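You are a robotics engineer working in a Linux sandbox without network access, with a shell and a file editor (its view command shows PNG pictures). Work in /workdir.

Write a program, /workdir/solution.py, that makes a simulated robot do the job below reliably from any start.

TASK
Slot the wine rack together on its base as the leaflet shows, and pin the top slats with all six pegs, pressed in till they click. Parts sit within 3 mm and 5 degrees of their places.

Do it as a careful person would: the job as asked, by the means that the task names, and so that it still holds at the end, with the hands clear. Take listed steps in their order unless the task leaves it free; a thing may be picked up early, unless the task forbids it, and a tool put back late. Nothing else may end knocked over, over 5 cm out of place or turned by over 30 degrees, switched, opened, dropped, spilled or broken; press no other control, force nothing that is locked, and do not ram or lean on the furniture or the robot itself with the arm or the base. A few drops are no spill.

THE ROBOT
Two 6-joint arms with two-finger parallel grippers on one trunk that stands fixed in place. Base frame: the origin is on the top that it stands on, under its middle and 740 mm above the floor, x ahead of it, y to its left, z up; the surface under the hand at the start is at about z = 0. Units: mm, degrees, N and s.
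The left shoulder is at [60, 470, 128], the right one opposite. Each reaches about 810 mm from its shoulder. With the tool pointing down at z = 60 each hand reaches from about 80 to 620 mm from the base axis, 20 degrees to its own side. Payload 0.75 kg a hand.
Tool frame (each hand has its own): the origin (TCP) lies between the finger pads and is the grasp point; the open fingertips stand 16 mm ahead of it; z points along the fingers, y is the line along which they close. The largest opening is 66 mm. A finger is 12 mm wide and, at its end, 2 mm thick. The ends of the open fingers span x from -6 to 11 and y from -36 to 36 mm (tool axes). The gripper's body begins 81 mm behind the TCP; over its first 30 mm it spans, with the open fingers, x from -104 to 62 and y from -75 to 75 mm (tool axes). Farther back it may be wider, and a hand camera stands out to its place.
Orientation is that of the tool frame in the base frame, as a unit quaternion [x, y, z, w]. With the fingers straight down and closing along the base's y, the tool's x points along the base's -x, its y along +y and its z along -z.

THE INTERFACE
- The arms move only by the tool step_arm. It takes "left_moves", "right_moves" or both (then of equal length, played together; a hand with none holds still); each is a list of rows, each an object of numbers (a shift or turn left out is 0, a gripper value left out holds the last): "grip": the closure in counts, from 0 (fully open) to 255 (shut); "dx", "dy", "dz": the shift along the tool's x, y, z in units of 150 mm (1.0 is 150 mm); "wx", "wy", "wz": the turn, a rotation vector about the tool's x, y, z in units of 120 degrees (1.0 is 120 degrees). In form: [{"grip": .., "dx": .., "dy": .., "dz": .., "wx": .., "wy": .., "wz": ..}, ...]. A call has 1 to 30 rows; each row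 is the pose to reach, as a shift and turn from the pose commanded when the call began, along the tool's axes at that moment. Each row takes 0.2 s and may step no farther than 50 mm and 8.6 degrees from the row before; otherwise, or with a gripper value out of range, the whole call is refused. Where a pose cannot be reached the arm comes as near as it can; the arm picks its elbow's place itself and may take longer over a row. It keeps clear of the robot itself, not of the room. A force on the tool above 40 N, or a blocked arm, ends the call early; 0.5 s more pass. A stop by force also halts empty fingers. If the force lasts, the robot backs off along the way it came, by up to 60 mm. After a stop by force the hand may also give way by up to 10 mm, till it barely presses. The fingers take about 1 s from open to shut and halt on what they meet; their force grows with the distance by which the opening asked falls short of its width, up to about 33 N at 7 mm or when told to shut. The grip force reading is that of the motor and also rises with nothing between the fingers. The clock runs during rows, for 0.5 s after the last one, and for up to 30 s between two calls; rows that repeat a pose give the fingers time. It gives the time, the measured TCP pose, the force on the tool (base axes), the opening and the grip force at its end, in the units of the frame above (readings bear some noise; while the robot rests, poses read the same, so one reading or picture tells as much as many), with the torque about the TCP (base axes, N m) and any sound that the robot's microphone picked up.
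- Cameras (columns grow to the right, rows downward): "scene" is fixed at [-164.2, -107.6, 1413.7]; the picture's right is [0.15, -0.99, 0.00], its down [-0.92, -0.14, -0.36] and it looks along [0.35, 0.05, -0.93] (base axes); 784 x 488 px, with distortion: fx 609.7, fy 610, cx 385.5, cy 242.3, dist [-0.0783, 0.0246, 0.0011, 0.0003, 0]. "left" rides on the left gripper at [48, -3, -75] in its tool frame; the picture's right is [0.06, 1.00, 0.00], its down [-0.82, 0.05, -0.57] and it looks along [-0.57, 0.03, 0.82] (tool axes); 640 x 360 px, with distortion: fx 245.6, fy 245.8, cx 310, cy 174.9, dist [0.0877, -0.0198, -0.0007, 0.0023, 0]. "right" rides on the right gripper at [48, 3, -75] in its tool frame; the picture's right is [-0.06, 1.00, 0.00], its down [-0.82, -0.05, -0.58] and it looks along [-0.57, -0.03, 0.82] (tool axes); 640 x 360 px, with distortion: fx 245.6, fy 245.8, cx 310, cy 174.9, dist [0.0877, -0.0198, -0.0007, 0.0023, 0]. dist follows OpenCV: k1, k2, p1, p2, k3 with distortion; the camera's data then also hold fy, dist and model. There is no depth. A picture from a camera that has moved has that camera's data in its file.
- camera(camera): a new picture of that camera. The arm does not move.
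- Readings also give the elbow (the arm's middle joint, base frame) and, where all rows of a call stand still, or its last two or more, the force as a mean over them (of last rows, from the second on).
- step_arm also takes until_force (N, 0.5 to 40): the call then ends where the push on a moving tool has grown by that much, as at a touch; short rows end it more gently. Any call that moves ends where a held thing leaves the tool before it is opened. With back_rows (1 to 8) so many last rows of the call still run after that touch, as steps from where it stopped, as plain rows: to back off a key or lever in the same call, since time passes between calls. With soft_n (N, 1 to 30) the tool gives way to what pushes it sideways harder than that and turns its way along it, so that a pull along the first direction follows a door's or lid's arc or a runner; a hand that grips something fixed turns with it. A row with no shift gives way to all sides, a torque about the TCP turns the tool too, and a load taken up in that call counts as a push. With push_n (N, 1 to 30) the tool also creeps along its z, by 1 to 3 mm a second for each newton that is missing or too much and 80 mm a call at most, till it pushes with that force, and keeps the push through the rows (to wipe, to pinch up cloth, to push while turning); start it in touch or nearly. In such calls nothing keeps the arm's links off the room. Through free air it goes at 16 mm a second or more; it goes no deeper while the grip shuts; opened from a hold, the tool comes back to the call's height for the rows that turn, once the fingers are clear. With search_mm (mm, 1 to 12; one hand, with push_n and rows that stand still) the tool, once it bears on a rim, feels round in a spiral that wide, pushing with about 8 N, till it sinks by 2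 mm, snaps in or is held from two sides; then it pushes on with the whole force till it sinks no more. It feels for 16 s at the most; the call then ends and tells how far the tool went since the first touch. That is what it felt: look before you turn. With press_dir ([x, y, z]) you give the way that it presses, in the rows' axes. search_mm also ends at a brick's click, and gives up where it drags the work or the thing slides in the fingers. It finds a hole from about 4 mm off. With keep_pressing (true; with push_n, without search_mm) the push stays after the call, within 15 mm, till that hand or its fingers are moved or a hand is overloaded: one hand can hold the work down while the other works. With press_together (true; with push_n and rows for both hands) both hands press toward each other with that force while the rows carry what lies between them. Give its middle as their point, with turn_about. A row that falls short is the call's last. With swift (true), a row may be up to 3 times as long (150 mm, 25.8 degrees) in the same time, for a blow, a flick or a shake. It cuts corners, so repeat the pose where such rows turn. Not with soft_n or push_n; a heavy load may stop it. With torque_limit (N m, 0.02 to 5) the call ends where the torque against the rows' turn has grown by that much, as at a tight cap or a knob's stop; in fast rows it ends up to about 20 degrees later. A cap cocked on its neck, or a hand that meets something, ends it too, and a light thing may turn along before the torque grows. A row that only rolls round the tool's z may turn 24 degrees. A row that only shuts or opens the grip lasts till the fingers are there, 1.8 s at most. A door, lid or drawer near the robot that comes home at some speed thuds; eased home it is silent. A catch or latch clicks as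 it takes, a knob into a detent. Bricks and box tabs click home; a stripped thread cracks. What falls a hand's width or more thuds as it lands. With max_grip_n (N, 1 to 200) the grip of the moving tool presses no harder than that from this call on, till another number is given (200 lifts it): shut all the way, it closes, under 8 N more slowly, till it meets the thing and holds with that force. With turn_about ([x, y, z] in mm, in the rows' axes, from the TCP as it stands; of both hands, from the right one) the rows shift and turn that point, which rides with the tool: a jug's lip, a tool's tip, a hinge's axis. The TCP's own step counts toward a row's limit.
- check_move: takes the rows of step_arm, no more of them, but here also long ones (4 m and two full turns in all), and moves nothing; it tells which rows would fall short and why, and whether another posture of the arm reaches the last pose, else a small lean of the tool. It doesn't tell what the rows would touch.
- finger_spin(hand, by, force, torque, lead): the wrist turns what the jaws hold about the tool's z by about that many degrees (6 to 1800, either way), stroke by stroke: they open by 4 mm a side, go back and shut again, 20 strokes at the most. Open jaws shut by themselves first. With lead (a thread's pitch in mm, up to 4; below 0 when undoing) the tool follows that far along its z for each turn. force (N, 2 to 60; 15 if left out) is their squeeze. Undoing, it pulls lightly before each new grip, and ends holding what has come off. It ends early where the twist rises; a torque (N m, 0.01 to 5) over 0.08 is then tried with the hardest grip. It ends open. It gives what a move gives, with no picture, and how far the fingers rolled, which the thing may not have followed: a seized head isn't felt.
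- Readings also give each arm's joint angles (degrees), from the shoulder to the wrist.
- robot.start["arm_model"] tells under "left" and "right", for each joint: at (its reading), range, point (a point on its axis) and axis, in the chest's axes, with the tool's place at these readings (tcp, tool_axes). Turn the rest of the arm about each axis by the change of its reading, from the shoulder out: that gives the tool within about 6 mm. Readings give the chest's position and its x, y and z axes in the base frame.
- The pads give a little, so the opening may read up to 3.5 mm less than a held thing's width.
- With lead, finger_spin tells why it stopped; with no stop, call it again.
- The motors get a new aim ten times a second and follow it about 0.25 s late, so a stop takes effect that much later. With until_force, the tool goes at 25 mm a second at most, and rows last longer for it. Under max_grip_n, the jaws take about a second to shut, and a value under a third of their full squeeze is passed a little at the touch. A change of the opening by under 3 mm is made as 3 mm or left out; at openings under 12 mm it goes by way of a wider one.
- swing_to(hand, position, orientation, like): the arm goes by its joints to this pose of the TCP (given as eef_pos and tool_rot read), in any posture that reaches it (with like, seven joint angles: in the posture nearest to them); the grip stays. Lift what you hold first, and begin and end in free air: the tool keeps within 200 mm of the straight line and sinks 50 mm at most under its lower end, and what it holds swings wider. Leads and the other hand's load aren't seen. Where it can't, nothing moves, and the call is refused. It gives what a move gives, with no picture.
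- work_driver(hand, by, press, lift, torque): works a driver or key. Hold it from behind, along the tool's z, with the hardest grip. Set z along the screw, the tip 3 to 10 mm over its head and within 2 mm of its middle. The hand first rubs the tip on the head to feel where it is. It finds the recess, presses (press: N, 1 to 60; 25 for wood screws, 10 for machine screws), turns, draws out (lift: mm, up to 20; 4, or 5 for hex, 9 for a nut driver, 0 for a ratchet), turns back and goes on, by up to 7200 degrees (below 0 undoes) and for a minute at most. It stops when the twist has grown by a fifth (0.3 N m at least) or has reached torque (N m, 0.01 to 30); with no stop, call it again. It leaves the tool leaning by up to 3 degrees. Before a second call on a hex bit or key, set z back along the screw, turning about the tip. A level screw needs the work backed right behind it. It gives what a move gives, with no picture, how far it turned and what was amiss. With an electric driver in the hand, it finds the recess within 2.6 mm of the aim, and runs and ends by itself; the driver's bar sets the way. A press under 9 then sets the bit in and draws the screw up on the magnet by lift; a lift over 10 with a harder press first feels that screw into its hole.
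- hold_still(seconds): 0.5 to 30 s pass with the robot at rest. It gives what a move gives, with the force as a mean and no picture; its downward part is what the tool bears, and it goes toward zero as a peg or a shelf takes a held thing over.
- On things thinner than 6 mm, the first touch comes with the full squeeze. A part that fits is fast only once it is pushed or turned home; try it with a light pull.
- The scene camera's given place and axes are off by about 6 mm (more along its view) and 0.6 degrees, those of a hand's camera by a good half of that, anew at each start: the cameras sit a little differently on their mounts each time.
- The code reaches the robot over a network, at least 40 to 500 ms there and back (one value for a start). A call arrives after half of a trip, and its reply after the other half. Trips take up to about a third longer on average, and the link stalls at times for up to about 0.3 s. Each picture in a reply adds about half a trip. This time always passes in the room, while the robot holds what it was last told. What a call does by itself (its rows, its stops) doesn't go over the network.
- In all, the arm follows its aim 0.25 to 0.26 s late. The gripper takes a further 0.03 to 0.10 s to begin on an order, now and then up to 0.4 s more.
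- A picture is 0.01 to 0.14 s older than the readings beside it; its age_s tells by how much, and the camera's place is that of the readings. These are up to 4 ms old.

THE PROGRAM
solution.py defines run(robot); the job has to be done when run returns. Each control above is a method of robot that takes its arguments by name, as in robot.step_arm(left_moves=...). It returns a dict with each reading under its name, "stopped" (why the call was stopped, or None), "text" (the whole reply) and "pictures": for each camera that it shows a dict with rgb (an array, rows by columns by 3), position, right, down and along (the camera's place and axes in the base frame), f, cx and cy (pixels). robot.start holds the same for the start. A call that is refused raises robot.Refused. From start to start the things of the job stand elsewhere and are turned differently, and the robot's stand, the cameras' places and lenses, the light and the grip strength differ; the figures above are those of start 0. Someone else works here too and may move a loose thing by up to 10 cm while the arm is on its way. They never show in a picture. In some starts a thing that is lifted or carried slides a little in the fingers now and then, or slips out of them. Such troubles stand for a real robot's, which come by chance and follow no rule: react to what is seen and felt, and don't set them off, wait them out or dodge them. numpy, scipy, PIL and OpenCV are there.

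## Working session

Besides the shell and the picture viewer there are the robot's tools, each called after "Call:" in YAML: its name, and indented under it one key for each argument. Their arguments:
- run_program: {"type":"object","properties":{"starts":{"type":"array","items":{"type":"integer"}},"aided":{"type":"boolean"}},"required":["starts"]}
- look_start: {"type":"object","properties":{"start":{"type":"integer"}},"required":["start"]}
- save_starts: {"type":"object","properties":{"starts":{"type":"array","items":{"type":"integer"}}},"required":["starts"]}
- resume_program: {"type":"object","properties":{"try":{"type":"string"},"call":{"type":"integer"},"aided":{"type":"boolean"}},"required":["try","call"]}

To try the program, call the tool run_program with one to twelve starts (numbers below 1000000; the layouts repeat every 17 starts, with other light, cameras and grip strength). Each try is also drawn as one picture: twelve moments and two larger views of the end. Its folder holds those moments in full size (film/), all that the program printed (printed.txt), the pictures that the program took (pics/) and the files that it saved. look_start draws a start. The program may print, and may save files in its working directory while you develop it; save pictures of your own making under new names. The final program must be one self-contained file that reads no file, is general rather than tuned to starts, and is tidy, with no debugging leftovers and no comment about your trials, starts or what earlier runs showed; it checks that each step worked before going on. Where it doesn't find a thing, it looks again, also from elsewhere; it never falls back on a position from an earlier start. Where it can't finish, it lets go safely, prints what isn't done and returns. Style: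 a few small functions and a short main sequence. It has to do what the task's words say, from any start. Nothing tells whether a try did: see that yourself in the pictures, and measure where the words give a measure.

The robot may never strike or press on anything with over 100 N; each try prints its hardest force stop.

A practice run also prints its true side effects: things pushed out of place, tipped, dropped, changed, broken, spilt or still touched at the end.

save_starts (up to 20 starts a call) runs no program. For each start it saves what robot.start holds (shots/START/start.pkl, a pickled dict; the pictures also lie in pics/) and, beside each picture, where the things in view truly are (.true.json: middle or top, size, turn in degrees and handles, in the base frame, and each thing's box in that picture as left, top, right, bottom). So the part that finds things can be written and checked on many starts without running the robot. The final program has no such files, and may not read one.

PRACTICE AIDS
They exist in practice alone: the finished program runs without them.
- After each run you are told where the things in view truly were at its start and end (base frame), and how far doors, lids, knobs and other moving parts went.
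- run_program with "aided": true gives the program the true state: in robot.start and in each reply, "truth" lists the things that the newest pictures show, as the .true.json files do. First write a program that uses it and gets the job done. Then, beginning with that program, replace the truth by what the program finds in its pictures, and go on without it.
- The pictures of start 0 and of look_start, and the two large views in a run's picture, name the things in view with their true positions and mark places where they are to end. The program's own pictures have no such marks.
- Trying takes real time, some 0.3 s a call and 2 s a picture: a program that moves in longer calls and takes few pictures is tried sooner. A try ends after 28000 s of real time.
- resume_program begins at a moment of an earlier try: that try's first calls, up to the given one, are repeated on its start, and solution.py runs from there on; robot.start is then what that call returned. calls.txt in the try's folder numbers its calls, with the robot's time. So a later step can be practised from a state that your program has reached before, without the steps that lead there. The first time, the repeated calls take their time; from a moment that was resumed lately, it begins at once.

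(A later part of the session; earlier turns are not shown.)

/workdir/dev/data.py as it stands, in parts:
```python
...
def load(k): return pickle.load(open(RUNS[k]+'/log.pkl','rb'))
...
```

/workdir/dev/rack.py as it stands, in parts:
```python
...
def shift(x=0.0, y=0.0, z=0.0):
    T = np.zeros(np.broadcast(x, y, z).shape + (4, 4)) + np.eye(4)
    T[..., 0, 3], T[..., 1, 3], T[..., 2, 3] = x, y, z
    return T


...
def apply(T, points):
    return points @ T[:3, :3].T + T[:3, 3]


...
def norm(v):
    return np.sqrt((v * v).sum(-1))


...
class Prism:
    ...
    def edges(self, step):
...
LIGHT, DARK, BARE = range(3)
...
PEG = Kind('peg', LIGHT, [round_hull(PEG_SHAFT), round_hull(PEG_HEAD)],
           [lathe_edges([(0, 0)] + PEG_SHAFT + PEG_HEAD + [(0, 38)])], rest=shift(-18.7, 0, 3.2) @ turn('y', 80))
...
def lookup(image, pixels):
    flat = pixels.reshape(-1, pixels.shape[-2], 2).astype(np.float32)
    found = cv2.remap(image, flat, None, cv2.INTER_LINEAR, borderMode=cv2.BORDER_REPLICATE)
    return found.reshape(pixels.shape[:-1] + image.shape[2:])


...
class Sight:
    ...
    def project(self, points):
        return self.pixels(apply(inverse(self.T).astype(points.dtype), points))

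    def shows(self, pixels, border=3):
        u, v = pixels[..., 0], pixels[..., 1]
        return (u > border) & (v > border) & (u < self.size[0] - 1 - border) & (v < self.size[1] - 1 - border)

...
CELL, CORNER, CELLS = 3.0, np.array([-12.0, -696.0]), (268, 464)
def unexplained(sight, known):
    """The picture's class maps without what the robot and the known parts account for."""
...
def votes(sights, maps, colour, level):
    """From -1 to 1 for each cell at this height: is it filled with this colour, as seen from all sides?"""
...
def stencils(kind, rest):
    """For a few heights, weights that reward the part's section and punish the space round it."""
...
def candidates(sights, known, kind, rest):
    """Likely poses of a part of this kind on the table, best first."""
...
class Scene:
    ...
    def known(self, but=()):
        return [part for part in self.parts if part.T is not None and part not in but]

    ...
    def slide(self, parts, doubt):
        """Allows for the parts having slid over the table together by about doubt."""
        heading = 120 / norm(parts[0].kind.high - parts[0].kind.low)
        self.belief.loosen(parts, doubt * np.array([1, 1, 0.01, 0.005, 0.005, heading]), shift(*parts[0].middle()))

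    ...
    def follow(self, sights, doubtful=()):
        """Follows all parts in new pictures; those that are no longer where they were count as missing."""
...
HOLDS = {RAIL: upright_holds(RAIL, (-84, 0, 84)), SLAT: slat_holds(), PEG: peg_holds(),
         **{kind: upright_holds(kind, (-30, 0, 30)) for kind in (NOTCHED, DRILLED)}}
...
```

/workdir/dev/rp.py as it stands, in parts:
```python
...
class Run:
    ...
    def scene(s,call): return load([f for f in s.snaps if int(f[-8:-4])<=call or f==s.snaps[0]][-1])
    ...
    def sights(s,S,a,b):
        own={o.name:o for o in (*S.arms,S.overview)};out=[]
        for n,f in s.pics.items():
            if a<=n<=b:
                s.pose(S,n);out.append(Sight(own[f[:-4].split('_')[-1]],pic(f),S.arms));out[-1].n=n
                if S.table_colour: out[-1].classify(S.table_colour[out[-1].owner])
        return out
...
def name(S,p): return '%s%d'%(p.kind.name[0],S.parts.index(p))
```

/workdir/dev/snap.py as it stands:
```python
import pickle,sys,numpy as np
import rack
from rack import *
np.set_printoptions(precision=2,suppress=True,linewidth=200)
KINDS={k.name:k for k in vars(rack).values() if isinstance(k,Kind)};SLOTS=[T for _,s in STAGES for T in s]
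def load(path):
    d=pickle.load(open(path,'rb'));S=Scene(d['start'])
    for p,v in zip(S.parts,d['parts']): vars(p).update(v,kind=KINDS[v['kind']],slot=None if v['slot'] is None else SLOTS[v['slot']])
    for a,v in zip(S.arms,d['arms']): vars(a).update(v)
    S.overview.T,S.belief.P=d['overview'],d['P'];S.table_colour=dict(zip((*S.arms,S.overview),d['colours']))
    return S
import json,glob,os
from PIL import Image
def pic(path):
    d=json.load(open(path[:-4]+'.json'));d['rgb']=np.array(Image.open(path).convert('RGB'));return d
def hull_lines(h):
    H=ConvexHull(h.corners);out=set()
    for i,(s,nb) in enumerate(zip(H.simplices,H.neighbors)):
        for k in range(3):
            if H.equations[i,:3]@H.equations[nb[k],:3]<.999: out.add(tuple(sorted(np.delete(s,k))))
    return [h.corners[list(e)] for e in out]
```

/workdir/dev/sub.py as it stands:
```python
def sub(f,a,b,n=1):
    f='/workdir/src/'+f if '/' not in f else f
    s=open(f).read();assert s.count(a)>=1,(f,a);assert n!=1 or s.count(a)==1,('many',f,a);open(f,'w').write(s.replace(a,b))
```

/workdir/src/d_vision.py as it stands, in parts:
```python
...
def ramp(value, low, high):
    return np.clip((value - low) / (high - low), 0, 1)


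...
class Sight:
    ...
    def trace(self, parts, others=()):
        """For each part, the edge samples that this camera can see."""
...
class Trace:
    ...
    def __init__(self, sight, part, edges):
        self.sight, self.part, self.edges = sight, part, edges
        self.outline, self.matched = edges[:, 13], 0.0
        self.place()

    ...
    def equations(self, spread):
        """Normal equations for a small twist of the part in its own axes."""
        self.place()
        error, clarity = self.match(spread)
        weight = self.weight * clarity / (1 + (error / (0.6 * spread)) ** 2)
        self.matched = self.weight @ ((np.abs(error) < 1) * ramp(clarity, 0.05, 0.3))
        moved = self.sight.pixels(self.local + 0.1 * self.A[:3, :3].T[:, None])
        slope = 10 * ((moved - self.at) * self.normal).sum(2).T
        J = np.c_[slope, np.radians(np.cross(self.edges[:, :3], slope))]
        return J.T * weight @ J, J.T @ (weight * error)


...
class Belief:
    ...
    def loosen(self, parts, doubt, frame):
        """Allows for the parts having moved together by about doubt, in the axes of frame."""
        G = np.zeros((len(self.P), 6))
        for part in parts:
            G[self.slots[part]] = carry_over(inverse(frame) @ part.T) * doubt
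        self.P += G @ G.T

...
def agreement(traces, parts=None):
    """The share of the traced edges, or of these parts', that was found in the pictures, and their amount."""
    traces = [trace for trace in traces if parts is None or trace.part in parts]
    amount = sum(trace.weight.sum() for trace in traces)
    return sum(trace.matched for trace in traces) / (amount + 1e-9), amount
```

View /tmp/p.png

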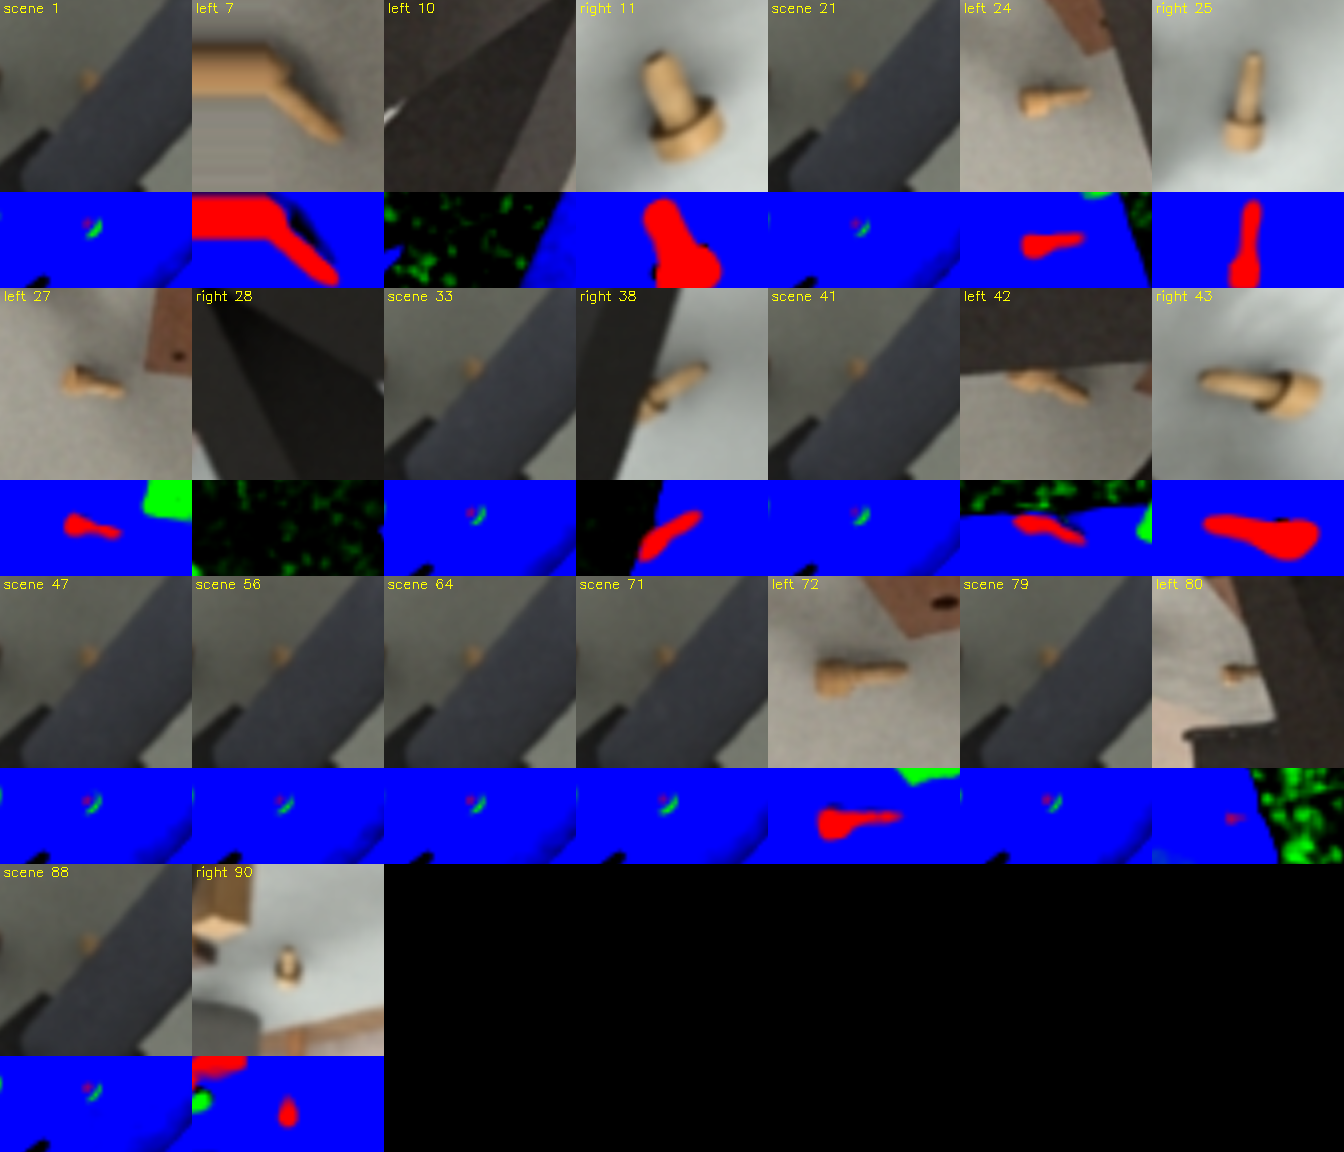

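```bash
cd /workdir/dev; cat > t57.py <<'E'
from rp import *
R=Run('022_start57');S=R.scene(90);sights=R.sights(S,1,39)
maps=[unexplained(s,S.known()) for s in sights]
for s,m in zip(sights,maps):
    P=np.array([62,-160,6.]);u=s.project(P)
    if s.shows(u): print(s.owner.name,s.n,lookup(m,u[None,None])[0,0],lookup(s.classes,u[None,None])[0,0],'%.2f'%min(s.focal[0]/norm(s.T[:3,3]-P),1))
for level,w in stencils(PEG,PEG.rest):
    v=votes(sights,maps,LIGHT,level);i,j=int((62+12)/3),int((-160+696)/3);print(level);print((v[j-7:j+8,i-8:i+9]*9).round().astype(int))
C=candidates(sights,S.known(),PEG,PEG.rest);print([apply(T,PEG.middle)[:2].round().tolist() for T in C])
E
python3 t57.py
```

```text
scene 1 [0. 0. 1.] [0. 0. 1.] 0.54
left 7 [1. 0. 0.] [1. 0. 0.] 0.41
left 10 [0. 0. 0.] [0.  0.1 0. ] 0.35
right 11 [1. 0. 0.] [1. 0. 0.] 0.49
scene 21 [0. 0. 1.] [0. 0. 1.] 0.54
left 24 [1. 0. 0.] [1. 0. 0.] 0.42
right 25 [1. 0. 0.] [1. 0. 0.] 0.59
left 27 [0.8 0.  0.2] [0.8 0.  0.2] 0.32
right 28 [0. 0. 0.] [0.  0.1 0. ] 0.45
scene 33 [0. 0. 1.] [0. 0. 1.] 0.54
right 38 [0. 0. 0.] [1. 0. 0.] 0.47
6.095817178129218
[[-8 -8 -8 -8 -8 -8 -8 -8 -8 -8 -8 -8 -8 -8 -8 -8 -8]
 [-8 -8 -8 -8 -8 -8 -8 -8 -8 -8 -8 -8 -8 -8 -8 -8 -8]
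 [-8 -8 -8 -8 -8 -8 -8 -8 -8 -8 -8 -8 -8 -8 -8 -8 -8]
 [-8 -8 -8 -8 -8 -8 -8 -8 -8 -8 -8 -7 -8 -7 -8 -8 -8]
 [-8 -8 -8 -8 -8 -8 -8 -8 -8 -8 -7 -3 -1 -2 -7 -8 -8]
 [-8 -8 -8 -7 -7 -8 -8 -8 -7 -6  0  2  3 -1 -8 -8 -8]
 [-8 -8 -7 -6 -6 -6 -7 -6 -5 -1  4  2  3 -5 -8 -8 -8]
 [-8 -8 -6 -5 -5 -5 -5 -4  0  1  4  1 -3 -6 -8 -8 -8]
 [-8 -8 -6 -5 -5 -5 -4  1  1  1  1 -5 -6 -8 -8 -8 -8]
 [-8 -8 -6 -5 -4  0  0  1  1 -1 -5 -7 -7 -8 -8 -8 -8]
 [-8 -8 -7 -1  0  0  1  1  0 -6 -8 -8 -8 -8 -8 -8 -8]
 [-8 -8 -5 -1  0  0  1  1 -3 -8 -8 -8 -8 -8 -8 -8 -8]
 [-8 -6 -5 -3 -1  0  0 -1 -7 -8 -8 -8 -8 -8 -8 -8 -8]
 [-8 -6 -6 -4 -2 -1 -3 -7 -8 -8 -8 -8 -8 -8 -8 -8 -8]
 [-8 -8 -6 -6 -5 -5 -8 -8 -8 -8 -8 -8 -8 -8 -8 -8 -8]]
13.9332964071525
[[-8 -8 -8 -8 -8 -8 -8 -8 -8 -8 -8 -8 -8 -8 -8 -8 -8]
 [-8 -8 -8 -8 -8 -8 -8 -8 -8 -8 -8 -8 -8 -8 -8 -8 -8]
 [-8 -8 -8 -8 -8 -8 -8 -8 -8 -8 -8 -8 -8 -8 -7 -6 -7]
 [-8 -8 -8 -8 -8 -8 -8 -8 -8 -8 -8 -8 -8 -5 -4 -5 -7]
 [-8 -8 -8 -8 -8 -8 -8 -8 -8 -8 -8 -8 -4 -3 -3 -5 -8]
 [-8 -8 -8 -8 -8 -8 -8 -8 -8 -8 -8 -5 -3 -3 -4 -8 -8]
 [-8 -8 -8 -8 -8 -8 -8 -8 -8 -8 -4 -3 -3 -4 -8 -8 -8]
 [-8 -8 -8 -8 -8 -8 -8 -8 -6 -3 -3 -2 -4 -6 -6 -8 -8]
 [-8 -8 -8 -8 -8 -8 -5 -3 -3 -1 -2 -1 -5 -5 -6 -8 -8]
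 [-8 -8 -8 -8 -8 -3 -2 -2 -2  1  0 -3 -4 -4 -5 -8 -8]
 [-8 -8 -8 -8 -3 -1  0 -1  1  2 -3 -4 -4 -4 -6 -8 -8]
 [-8 -8 -8 -7 -2  0  0  0  1  0 -4 -3 -4 -6 -6 -8 -8]
 [-8 -8 -8 -7 -3  0  0  0 -1 -3 -4 -5 -5 -6 -7 -8 -8]
 [-8 -8 -8 -8 -6 -3 -1 -3 -3 -3 -5 -6 -7 -7 -8 -8 -8]
 [-8 -8 -8 -8 -7 -5 -5 -5 -3 -3 -6 -8 -8 -8 -8 -8 -8]]
39.416620508940625
[[-8 -8 -8 -8 -8 -8 -8 -8 -8 -8 -8 -8 -8 -8 -8 -8 -8]
 [-8 -8 -8 -8 -8 -8 -8 -8 -8 -8 -8 -8 -8 -8 -8 -8 -8]
 [-8 -8 -8 -8 -8 -8 -8 -8 -8 -8 -8 -8 -8 -8 -8 -7 -6]
 [-8 -8 -8 -8 -8 -8 -8 -8 -8 -8 -8 -8 -8 -8 -5 -6 -4]
 [-8 -8 -8 -8 -8 -8 -8 -8 -8 -8 -8 -8 -8 -5 -5 -4 -3]
 [-8 -8 -8 -8 -8 -8 -8 -8 -8 -8 -8 -8 -5 -4 -3 -3 -3]
 [-8 -8 -8 -8 -8 -8 -8 -8 -8 -8 -8 -6 -2 -2 -3 -3 -5]
 [-8 -8 -8 -8 -8 -8 -8 -8 -8 -8 -6 -5 -3 -2 -3 -5 -8]
 [-8 -8 -8 -8 -8 -8 -8 -8 -8 -8 -5 -5 -5 -4 -5 -8 -8]
 [-8 -8 -8 -8 -8 -8 -8 -8 -8 -8 -6 -5 -5 -6 -8 -8 -8]
 [-8 -8 -8 -8 -8 -8 -8 -8 -8 -8 -8 -7 -7 -8 -8 -8 -8]
 [-8 -8 -8 -8 -8 -8 -8 -8 -8 -8 -8 -8 -8 -8 -8 -8 -8]
 [-8 -8 -8 -8 -8 -8 -8 -8 -8 -8 -8 -8 -8 -8 -8 -8 -8]
 [-8 -8 -8 -8 -8 -8 -8 -8 -8 -8 -8 -8 -8 -8 -8 -8 -8]
 [-8 -8 -8 -8 -8 -8 -8 -8 -8 -8 -8 -8 -8 -8 -8 -8 -8]]
[[63.0, -159.0], [171.0, 96.0], [249.0, -396.0], [387.0, 156.0], [480.0, -402.0], [474.0, -387.0], [324.0, 171.0], [423.0, -183.0], [459.0, -45.0], [246.0, 75.0], [234.0, 60.0], [264.0, -75.0], [516.0, -291.0], [414.0, -312.0], [144.0, -12.0], [348.0, -399.0], [153.0, 27.0], [141.0, -27.0], [246.0, 201.0], [150.0, 12.0], [132.0, -63.0], [135.0, -51.0], [261.0, -381.0], [399.0, -60.0], [462.0, -24.0], [378.0, 336.0], [387.0, -399.0], [501.0, -303.0], [348.0, -66.0], [165.0, 12.0], [435.0, -399.0], [147.0, -69.0], [372.0, -63.0], [321.0, -69.0], [498.0, 228.0], [294.0, 78.0], [234.0, -174.0], [153.0, -498.0], [312.0, 78.0], [312.0, -402.0]]
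```

```bash
cd /workdir; ./e <<'E'
from sub import sub
sub('d_vision.py',"""        self.outline, self.matched = edges[:, 13], 0.0""","""        self.outline, self.across, self.matched = edges[:, 13], np.abs(edges[:, 3]) < 0.7, 0 * edges[:, 0]""")
sub('d_vision.py',"""self.matched = self.weight @ ((np.abs(error) < 1) * ramp(clarity, 0.05, 0.3))""","""self.matched = self.weight * (np.abs(error) < 1) * ramp(clarity, 0.05, 0.3)""")
sub('d_vision.py',"""return sum(trace.matched for trace in traces) /""","""return sum(trace.matched.sum() for trace in traces) /""")
sub('d_vision.py',"""        self.P += G @ G.T""","""        self.P = self.P + G @ G.T""")
E
cd dev; cat > cross.py <<'E'
from rp import *
import re
from multiprocessing import Pool
def one(run):
    R=Run(run);out=[]
    for l in open(R.dir+'/log.txt'):
        if 'CARRY' not in l: continue
        n=int(l.split()[0][1:]);k=int(l.split()[4][1:])
        cams=[c for c in R.pics if c>n][:2]
        if len(cams)<2 or not os.path.exists(R.dir+'/snap/%04d.pkl'%n): continue
        for dx in (0,25):
            S=R.scene(n);p=S.parts[k]
            if dx and p.kind is PEG: continue
            sights=R.sights(S,cams[0],cams[1]);p.T=p.T@shift(dx);S.slide([p],1.);S.chase=lambda *a:None
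            tr=S.follow(sights)
            for q in ([p] if dx else S.known()):
                t=[t for t in tr if t.part is q]
                if t and q.kind in HOLDS and q.kind is not PEG:
                    a=sum(x.weight@x.across for x in t);m=sum(x.matched@x.across for x in t)
                    out.append((run,n,name(S,q),dx,q is p,q.home,*agreement(t),m/(a+1e-9),a))
    return out
if __name__=='__main__':
    with Pool(2) as P: r=sum(P.map(one,['022_start%d'%k for k in (47,49,50,53,55,56,58,59)]),[])
    pickle.dump(r,open('/tmp/cross.pkl','wb'))
E
time python3 cross.py; python3 - <<'E'
import pickle,numpy as np
r=pickle.load(open('/tmp/cross.pkl','rb'))
for dx in (0,25):
  for kind in 'rnds':
    for tgt in (True,False):
        x=np.array([v[6:] for v in r if v[3]==dx and v[2][0]==kind and v[4]==tgt and v[9]>20])
        if len(x): print(dx,kind,tgt,len(x),'all',np.percentile(x[:,0],[0,5,50,95]).round(2),'cross',np.percentile(x[:,2],[0,5,50,95,100]).round(2),'amt',np.percentile(x[:,3],[0,50]).round())
print([(v[0][-2:],v[1],v[2],round(v[6],2),round(v[8],2),int(v[9])) for v in r if v[3]==0 and v[9]>20 and v[8]<.3])
print([(v[0][-2:],v[1],v[2],round(v[6],2),round(v[8],2),int(v[9])) for v in r if v[3]==25 and v[2][0]=='s'])
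E
```

```text
0 r True 32 all [0.82 0.82 0.89 0.94] cross [0.66 0.71 0.8  0.88 0.93] amt [58. 77.]
0 r False 420 all [0.4  0.48 0.73 0.9 ] cross [0.33 0.49 0.7  0.83 0.95] amt [20. 35.]
0 n True 18 all [0.81 0.84 0.92 0.98] cross [0.62 0.66 0.84 0.94 0.98] amt [26. 53.]
0 n False 187 all [0.57 0.74 0.86 0.94] cross [0.57 0.68 0.8  0.94 0.97] amt [20. 30.]
0 d True 20 all [0.67 0.68 0.81 0.88] cross [0.37 0.44 0.66 0.78 0.79] amt [75. 94.]
0 d False 236 all [0.06 0.58 0.76 0.89] cross [0.06 0.42 0.69 0.89 0.94] amt [21. 38.]
0 s True 25 all [0.01 0.3  0.91 0.99] cross [0.01 0.02 0.94 0.98 1.  ] amt [22. 27.]
0 s False 63 all [0.58 0.74 0.88 0.98] cross [0.16 0.56 0.93 0.99 1.  ] amt [20. 21.]
25 r True 32 all [0.27 0.29 0.39 0.46] cross [0.12 0.15 0.23 0.34 0.38] amt [61. 84.]
25 n True 18 all [0.45 0.47 0.54 0.7 ] cross [0.02 0.04 0.17 0.25 0.29] amt [26. 59.]
25 d True 20 all [0.44 0.46 0.55 0.59] cross [0.14 0.16 0.25 0.36 0.37] amt [57. 91.]
25 s True 23 all [0.02 0.28 0.73 0.82] cross [0.01 0.04 0.16 0.28 0.28] amt [20. 27.]
[('47', 169, 'd4', np.float64(0.58), np.float64(0.24), 27), ('58', 293, 's10', np.float64(0.01), np.float64(0.01), 27), ('58', 303, 's10', np.float64(0.23), np.float64(0.02), 27), ('58', 333, 's10', np.float64(0.58), np.float64(0.03), 30), ('58', 361, 'd4', np.float64(0.13), np.float64(0.13), 49), ('58', 394, 'd4', np.float64(0.15), np.float64(0.16), 35), ('58', 412, 'd4', np.float64(0.14), np.float64(0.1), 49), ('58', 444, 'd4', np.float64(0.15), np.float64(0.12), 35), ('58', 444, 's10', np.float64(0.58), np.float64(0.16), 21), ('58', 475, 'd4', np.float64(0.06), np.float64(0.06), 89), ('58', 494, 'd4', np.float64(0.13), np.float64(0.09), 47), ('58', 522, 'd4', np.float64(0.06), np.float64(0.06), 96), ('58', 541, 'd4', np.float64(0.15), np.float64(0.13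), 49)]
[('47', 40, 's10', np.float64(0.82), np.float64(0.28), 20), ('49', 294, 's12', np.float64(0.73), np.float64(0.22), 24), ('49', 326, 's11', np.float64(0.78), np.float64(0.2), 27), ('49', 354, 's10', np.float64(0.73), np.float64(0.11), 26), ('49', 369, 's10', np.float64(0.71), np.float64(0.19), 26), ('50', 349, 's10', np.float64(0.78), np.float64(0.17), 19), ('50', 374, 's12', np.float64(0.73), np.float64(0.28), 20), ('50', 398, 's11', np.float64(0.76), np.float64(0.36), 14), ('53', 305, 's12', np.float64(0.76), np.float64(0.19), 18), ('53', 333, 's10', np.float64(0.76), np.float64(0.28), 27), ('53', 357, 's11', np.float64(0.76), np.float64(0.18), 18), ('55', 40, 's10', np.float64(0.81), np.float64(0.18), 27), ('55', 395, 's10', np.float64(0.68), np.float64(0.13), 28), ('55', 422, 's12', np.float64(0.76), np.float64(0.18), 19), ('55', 449, 's11', np.float64(0.76), np.float64(0.14), 30), ('56', 305, 's12', np.float64(0.64), np.float64(0.13), 21), ('56', 333, 's11', np.float64(0.79), np.float64(0.19), 14), ('56', 358, 's10', np.float64(0.71), np.float64(0.19), 28), ('56', 376, 's10', np.float64(0.77), np.float64(0.15), 28), ('56', 391, 's10', np.float64(0.78), np.float64(0.02), 14), ('58', 91, 's11', np.float64(0.79), np.float64(0.18), 31), ('58', 293, 's10', np.float64(0.02), np.float64(0.04), 29), ('58', 303, 's10', np.float64(0.24), np.float64(0.01), 24), ('58', 312, 's11', np.float64(0.63), np.float64(0.05), 27), ('58', 333, 's10', np.float64(0.69), np.float64(0.04), 26), ('58', 361, 's12', np.float64(0.81), np.float64(0.38), 17), ('58', 394, 's12', np.float64(0.72), np.float64(0.11), 17), ('58', 412, 's12', np.float64(0.76), np.float64(0.06), 32), ('58', 444, 's12', np.float64(0.74), np.float64(0.11), 17), ('58', 475, 's12', np.float64(0.79), np.float64(0.06), 10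), ('58', 494, 's12', np.float64(0.65), np.float64(0.14), 27), ('58', 522, 's12', np.float64(0.75), np.float64(0.16), 14), ('58', 541, 's12', np.float64(0.85), np.float64(0.16), 23), ('59', 270, 's10', np.float64(0.75), np.float64(0.17), 23), ('59', 297, 's12', np.float64(0.83), np.float64(0.06), 16), ('59', 329, 's11', np.float64(0.71), np.float64(0.26), 25), ('59', 347, 's11', np.float64(0.82), np.float64(0.27), 17)]
real	0m18.659s
user	0m34.924s
sys	0m0.336s
```

```bash
cd /workdir/dev; cat > blob.py <<'E'
from rp import *
from scipy import ndimage
def lumps(sights,known,colour,thr=.5):
    maps=[unexplained(s,known) for s in sights];levels=np.arange(4,270,6.)
    grid=np.array([votes(sights,maps,colour,z)[::2,::2] for z in levels])
    lab,n=ndimage.label(grid>thr);size=np.bincount(lab.ravel());size[0]=0;out=[]
    for k in np.argsort(-size)[:4]:
        if size[k]:
            z,j,i=np.nonzero(lab==k);out.append(np.c_[CORNER[0]+6*i,CORNER[1]+6*j,levels[z]])
    return out
for run,k,snap,ranges in (('022_start47',4,368,[(308,310),(308,316),(308,323),(314,337)]),('022_start52',7,193,[(126,128),(126,135),(126,143),(133,160)]),('022_start57',11,401,[(347,349),(347,355),(347,362),(353,376)])):
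    R=Run(run);S=R.scene(snap);p=S.parts[k];p.T=None
    for a,b in ranges:
        sights=R.sights(S,a,b);t=time.time()
        L=lumps(sights,S.known(),p.kind.colour);print(run,len(sights),'%.1fs'%(time.time()-t))
        for P in L:
            w,V=np.linalg.eigh(np.cov(P.T)) if len(P)>3 else (np.zeros(3),np.eye(3))
            print('    ',len(P),P.mean(0),np.sqrt(12*abs(w)),(V[:,2]*100).round(),(V[:,0]*100).round())
E
python3 blob.py
```

```text
022_start47 3 0.4s
     1264 [  46.6 -225.7  173.1] [ 26.6  69.3 186.5] [-23.  97. -11.] [ 87.  16. -46.]
     57 [ 29.4 199.2 258.2] [15.7 18.7 45.1] [-33.  82.  47.] [78. -4. 62.]
     32 [  -6.4 -246.   102.4] [13.7 17.7 28.3] [ -2. -90.  43.] [55. 35. 76.]
     9 [ 164.  -122.     8.7] [ 6.6 14.8 19. ] [-14. -48.  87.] [81. 45. 38.]
022_start47 6 0.8s
     2136 [223.9 -63.   20.1] [ 43.6  69.1 161. ] [-30. -95.  -4.] [ -6.  -2. 100.]
     747 [ 269.1 -119.9   87.6] [ 31.6  57.9 156.2] [-23.  79. -57.] [ 87. -10. -48.]
     532 [ 80.6 259.1 246.9] [28.4 50.  84.9] [ 24. -86. -44.] [ 50. -28.  82.]
     484 [212.3   3.7  65.9] [ 18.8  48.2 115.9] [-42. -91.  -1.] [-49.  22.  84.]
022_start47 9 1.1s
     2257 [225.1 -61.2  20.2] [ 44.   70.  165.9] [-32. -95.  -3.] [ -3.  -2. 100.]
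     1912 [113.5 202.9 198. ] [ 33.3  55.7 246. ] [-41.  67.  62.] [ 54. -37.  76.]
     989 [217.2 128.3 141.8] [ 28.5  60.6 313.9] [-11.  99.  -8.] [ 82.   5. -57.]
     727 [ 268.1 -125.6   92.1] [ 31.   55.5 137.6] [-23.  79. -56.] [ 84. -13. -53.]
022_start47 12 1.5s
     2296 [104.  208.6 217.8] [ 42.   66.6 180.6] [-37.  77.  52.] [82.  0. 58.]
     2232 [224.2 -62.1  20.8] [ 44.4  69.9 159.3] [-32. -94.  -5.] [ -4.  -4. 100.]
     958 [361.7 443.3 162.5] [ 26.   59.4 135.2] [ 17. -97.  20.] [74. 26. 62.]
     806 [247.1 175.4 233.3] [ 22.6  53.  167.4] [-28. -93.  25.] [11. 23. 97.]
022_start52 3 0.5s
     1999 [314.4 585.5 222.3] [ 33.3 115.9 140.1] [ 29. -88. -36.] [87.  9. 48.]
     923 [438.5 345.4  32.5] [ 27.3  84.1 146.5] [ 19. -98.   5.] [72. 17. 67.]
     188 [356.4  38.8 163.8] [17.6 43.5 56.7] [ 64. -57. -52.] [66.  7. 75.]
     98 [355.3 478.7 145.2] [  7.8  32.5 115.4] [-42.  13.  90.] [91.  5. 42.]
022_start52 6 0.8s
     1690 [442.6 370.2  21.3] [ 30.4  73.5 232.4] [   9. -100.    5.] [59.  9. 80.]
     1575 [305.4 587.2 232.4] [ 30.2  99.1 148. ] [ 17. -97. -19.] [93.  9. 36.]
     249 [342.9 154.6 248.6] [ 21.7  33.7 123.1] [-30.  91.  29.] [-40. -39.  83.]
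     155 [327.3 408.5 105.1] [ 10.7  32.1 142.4] [-29.  94.  17.] [86. 18. 47.]
022_start52 9 1.2s
     1738 [442.2 370.3  20.9] [ 29.3  75.8 233.5] [  9. -99.   5.] [56.  9. 82.]
     442 [288.4 619.4 249.2] [ 27.6  59.  110.3] [  5. -99. -10.] [94.  2. 35.]
     84 [320.6 430.5 106.2] [  8.8  26.3 116.7] [-23.  97.   5.] [83. 17. 53.]
     52 [324.7 -62.8 210.2] [12.1 23.9 42.5] [-44.  80.  41.] [70.  2. 71.]
022_start52 11 1.3s
     1841 [440.4 371.6  21.4] [ 28.2  80.1 230.5] [   9. -100.    4.] [54.  9. 84.]
     323 [284.8 621.1 250.4] [ 20.3  56.  108.9] [   7. -100.   -6.] [94.  5. 34.]
     237 [  71.4 -282.2  133.9] [  9.8  10.8 473.5] [-20.  79.  58.] [  4. -58.  81.]
     140 [120.8 363.1  36.2] [ 17.9  30.4 123. ] [-44.  82. -38.] [ 4. 44. 90.]
022_start57 3 0.5s
     518 [ 416.8 -160.    63. ] [ 22.5  48.6 134.2] [-36. -67.  65.] [-19.  74.  65.]
     130 [459.4 -95.9   8.5] [17.  31.9 57.8] [-97. -25.   4.] [  3.   6. 100.]
     3 [ 440. -164.   82.] [0. 0. 0.] [  0.   0. 100.] [100.   0.   0.]
     1 [498. -78.  10.] [0. 0. 0.] [  0.   0. 100.] [100.   0.   0.]
022_start57 6 0.8s
     1684 [ 399.8 -136.6   41.9] [ 23.7 148.5 188.1] [-75. -51.  42.] [-6. 69. 72.]
     53 [ 459.5 -166.1   77.8] [17.1 20.6 38.2] [-86. -43.  29.] [30.  5. 95.]
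     5 [ 286.8 -243.6  142. ] [ 0.  10.4 18. ] [-95.  32.   0.] [  0.   0. 100.]
     3 [414. 276.  76.] [0. 0. 0.] [  0.   0. 100.] [100.   0.   0.]
022_start57 9 1.2s
     1897 [ 403.3 -131.8   39.7] [ 24.9 144.3 196.9] [-89. -35.  30.] [-4. 71. 70.]
     9 [ 523.3 -121.3   18.7] [ 9.1 10.6 20.4] [-98.  -7.  16.] [-6. 99.  8.]
     7 [ 354. -216.  124.] [ 0.   0.  44.9] [100.   0.   0.] [  0. 100.   0.]
     3 [414. 276.  76.] [0. 0. 0.] [  0.   0. 100.] [100.   0.   0.]
022_start57 12 1.5s
     815 [ 425.2 -101.7   10.2] [ 19.9  40.4 240.4] [-100.   -8.    1.] [ 0. 17. 99.]
     266 [ 394.2 -161.1   69.5] [ 17.9  36.8 103.4] [-79. -40.  46.] [16. 60. 78.]
     88 [ 374.  -137.4   39.1] [18.5 23.5 43.1] [-99.   9.   7.] [  4. -27.  96.]
     33 [320.2 367.1 202.4] [ 5.7 21.  57.3] [ -8.  95. -30.] [ 94.  -3. -35.]
```

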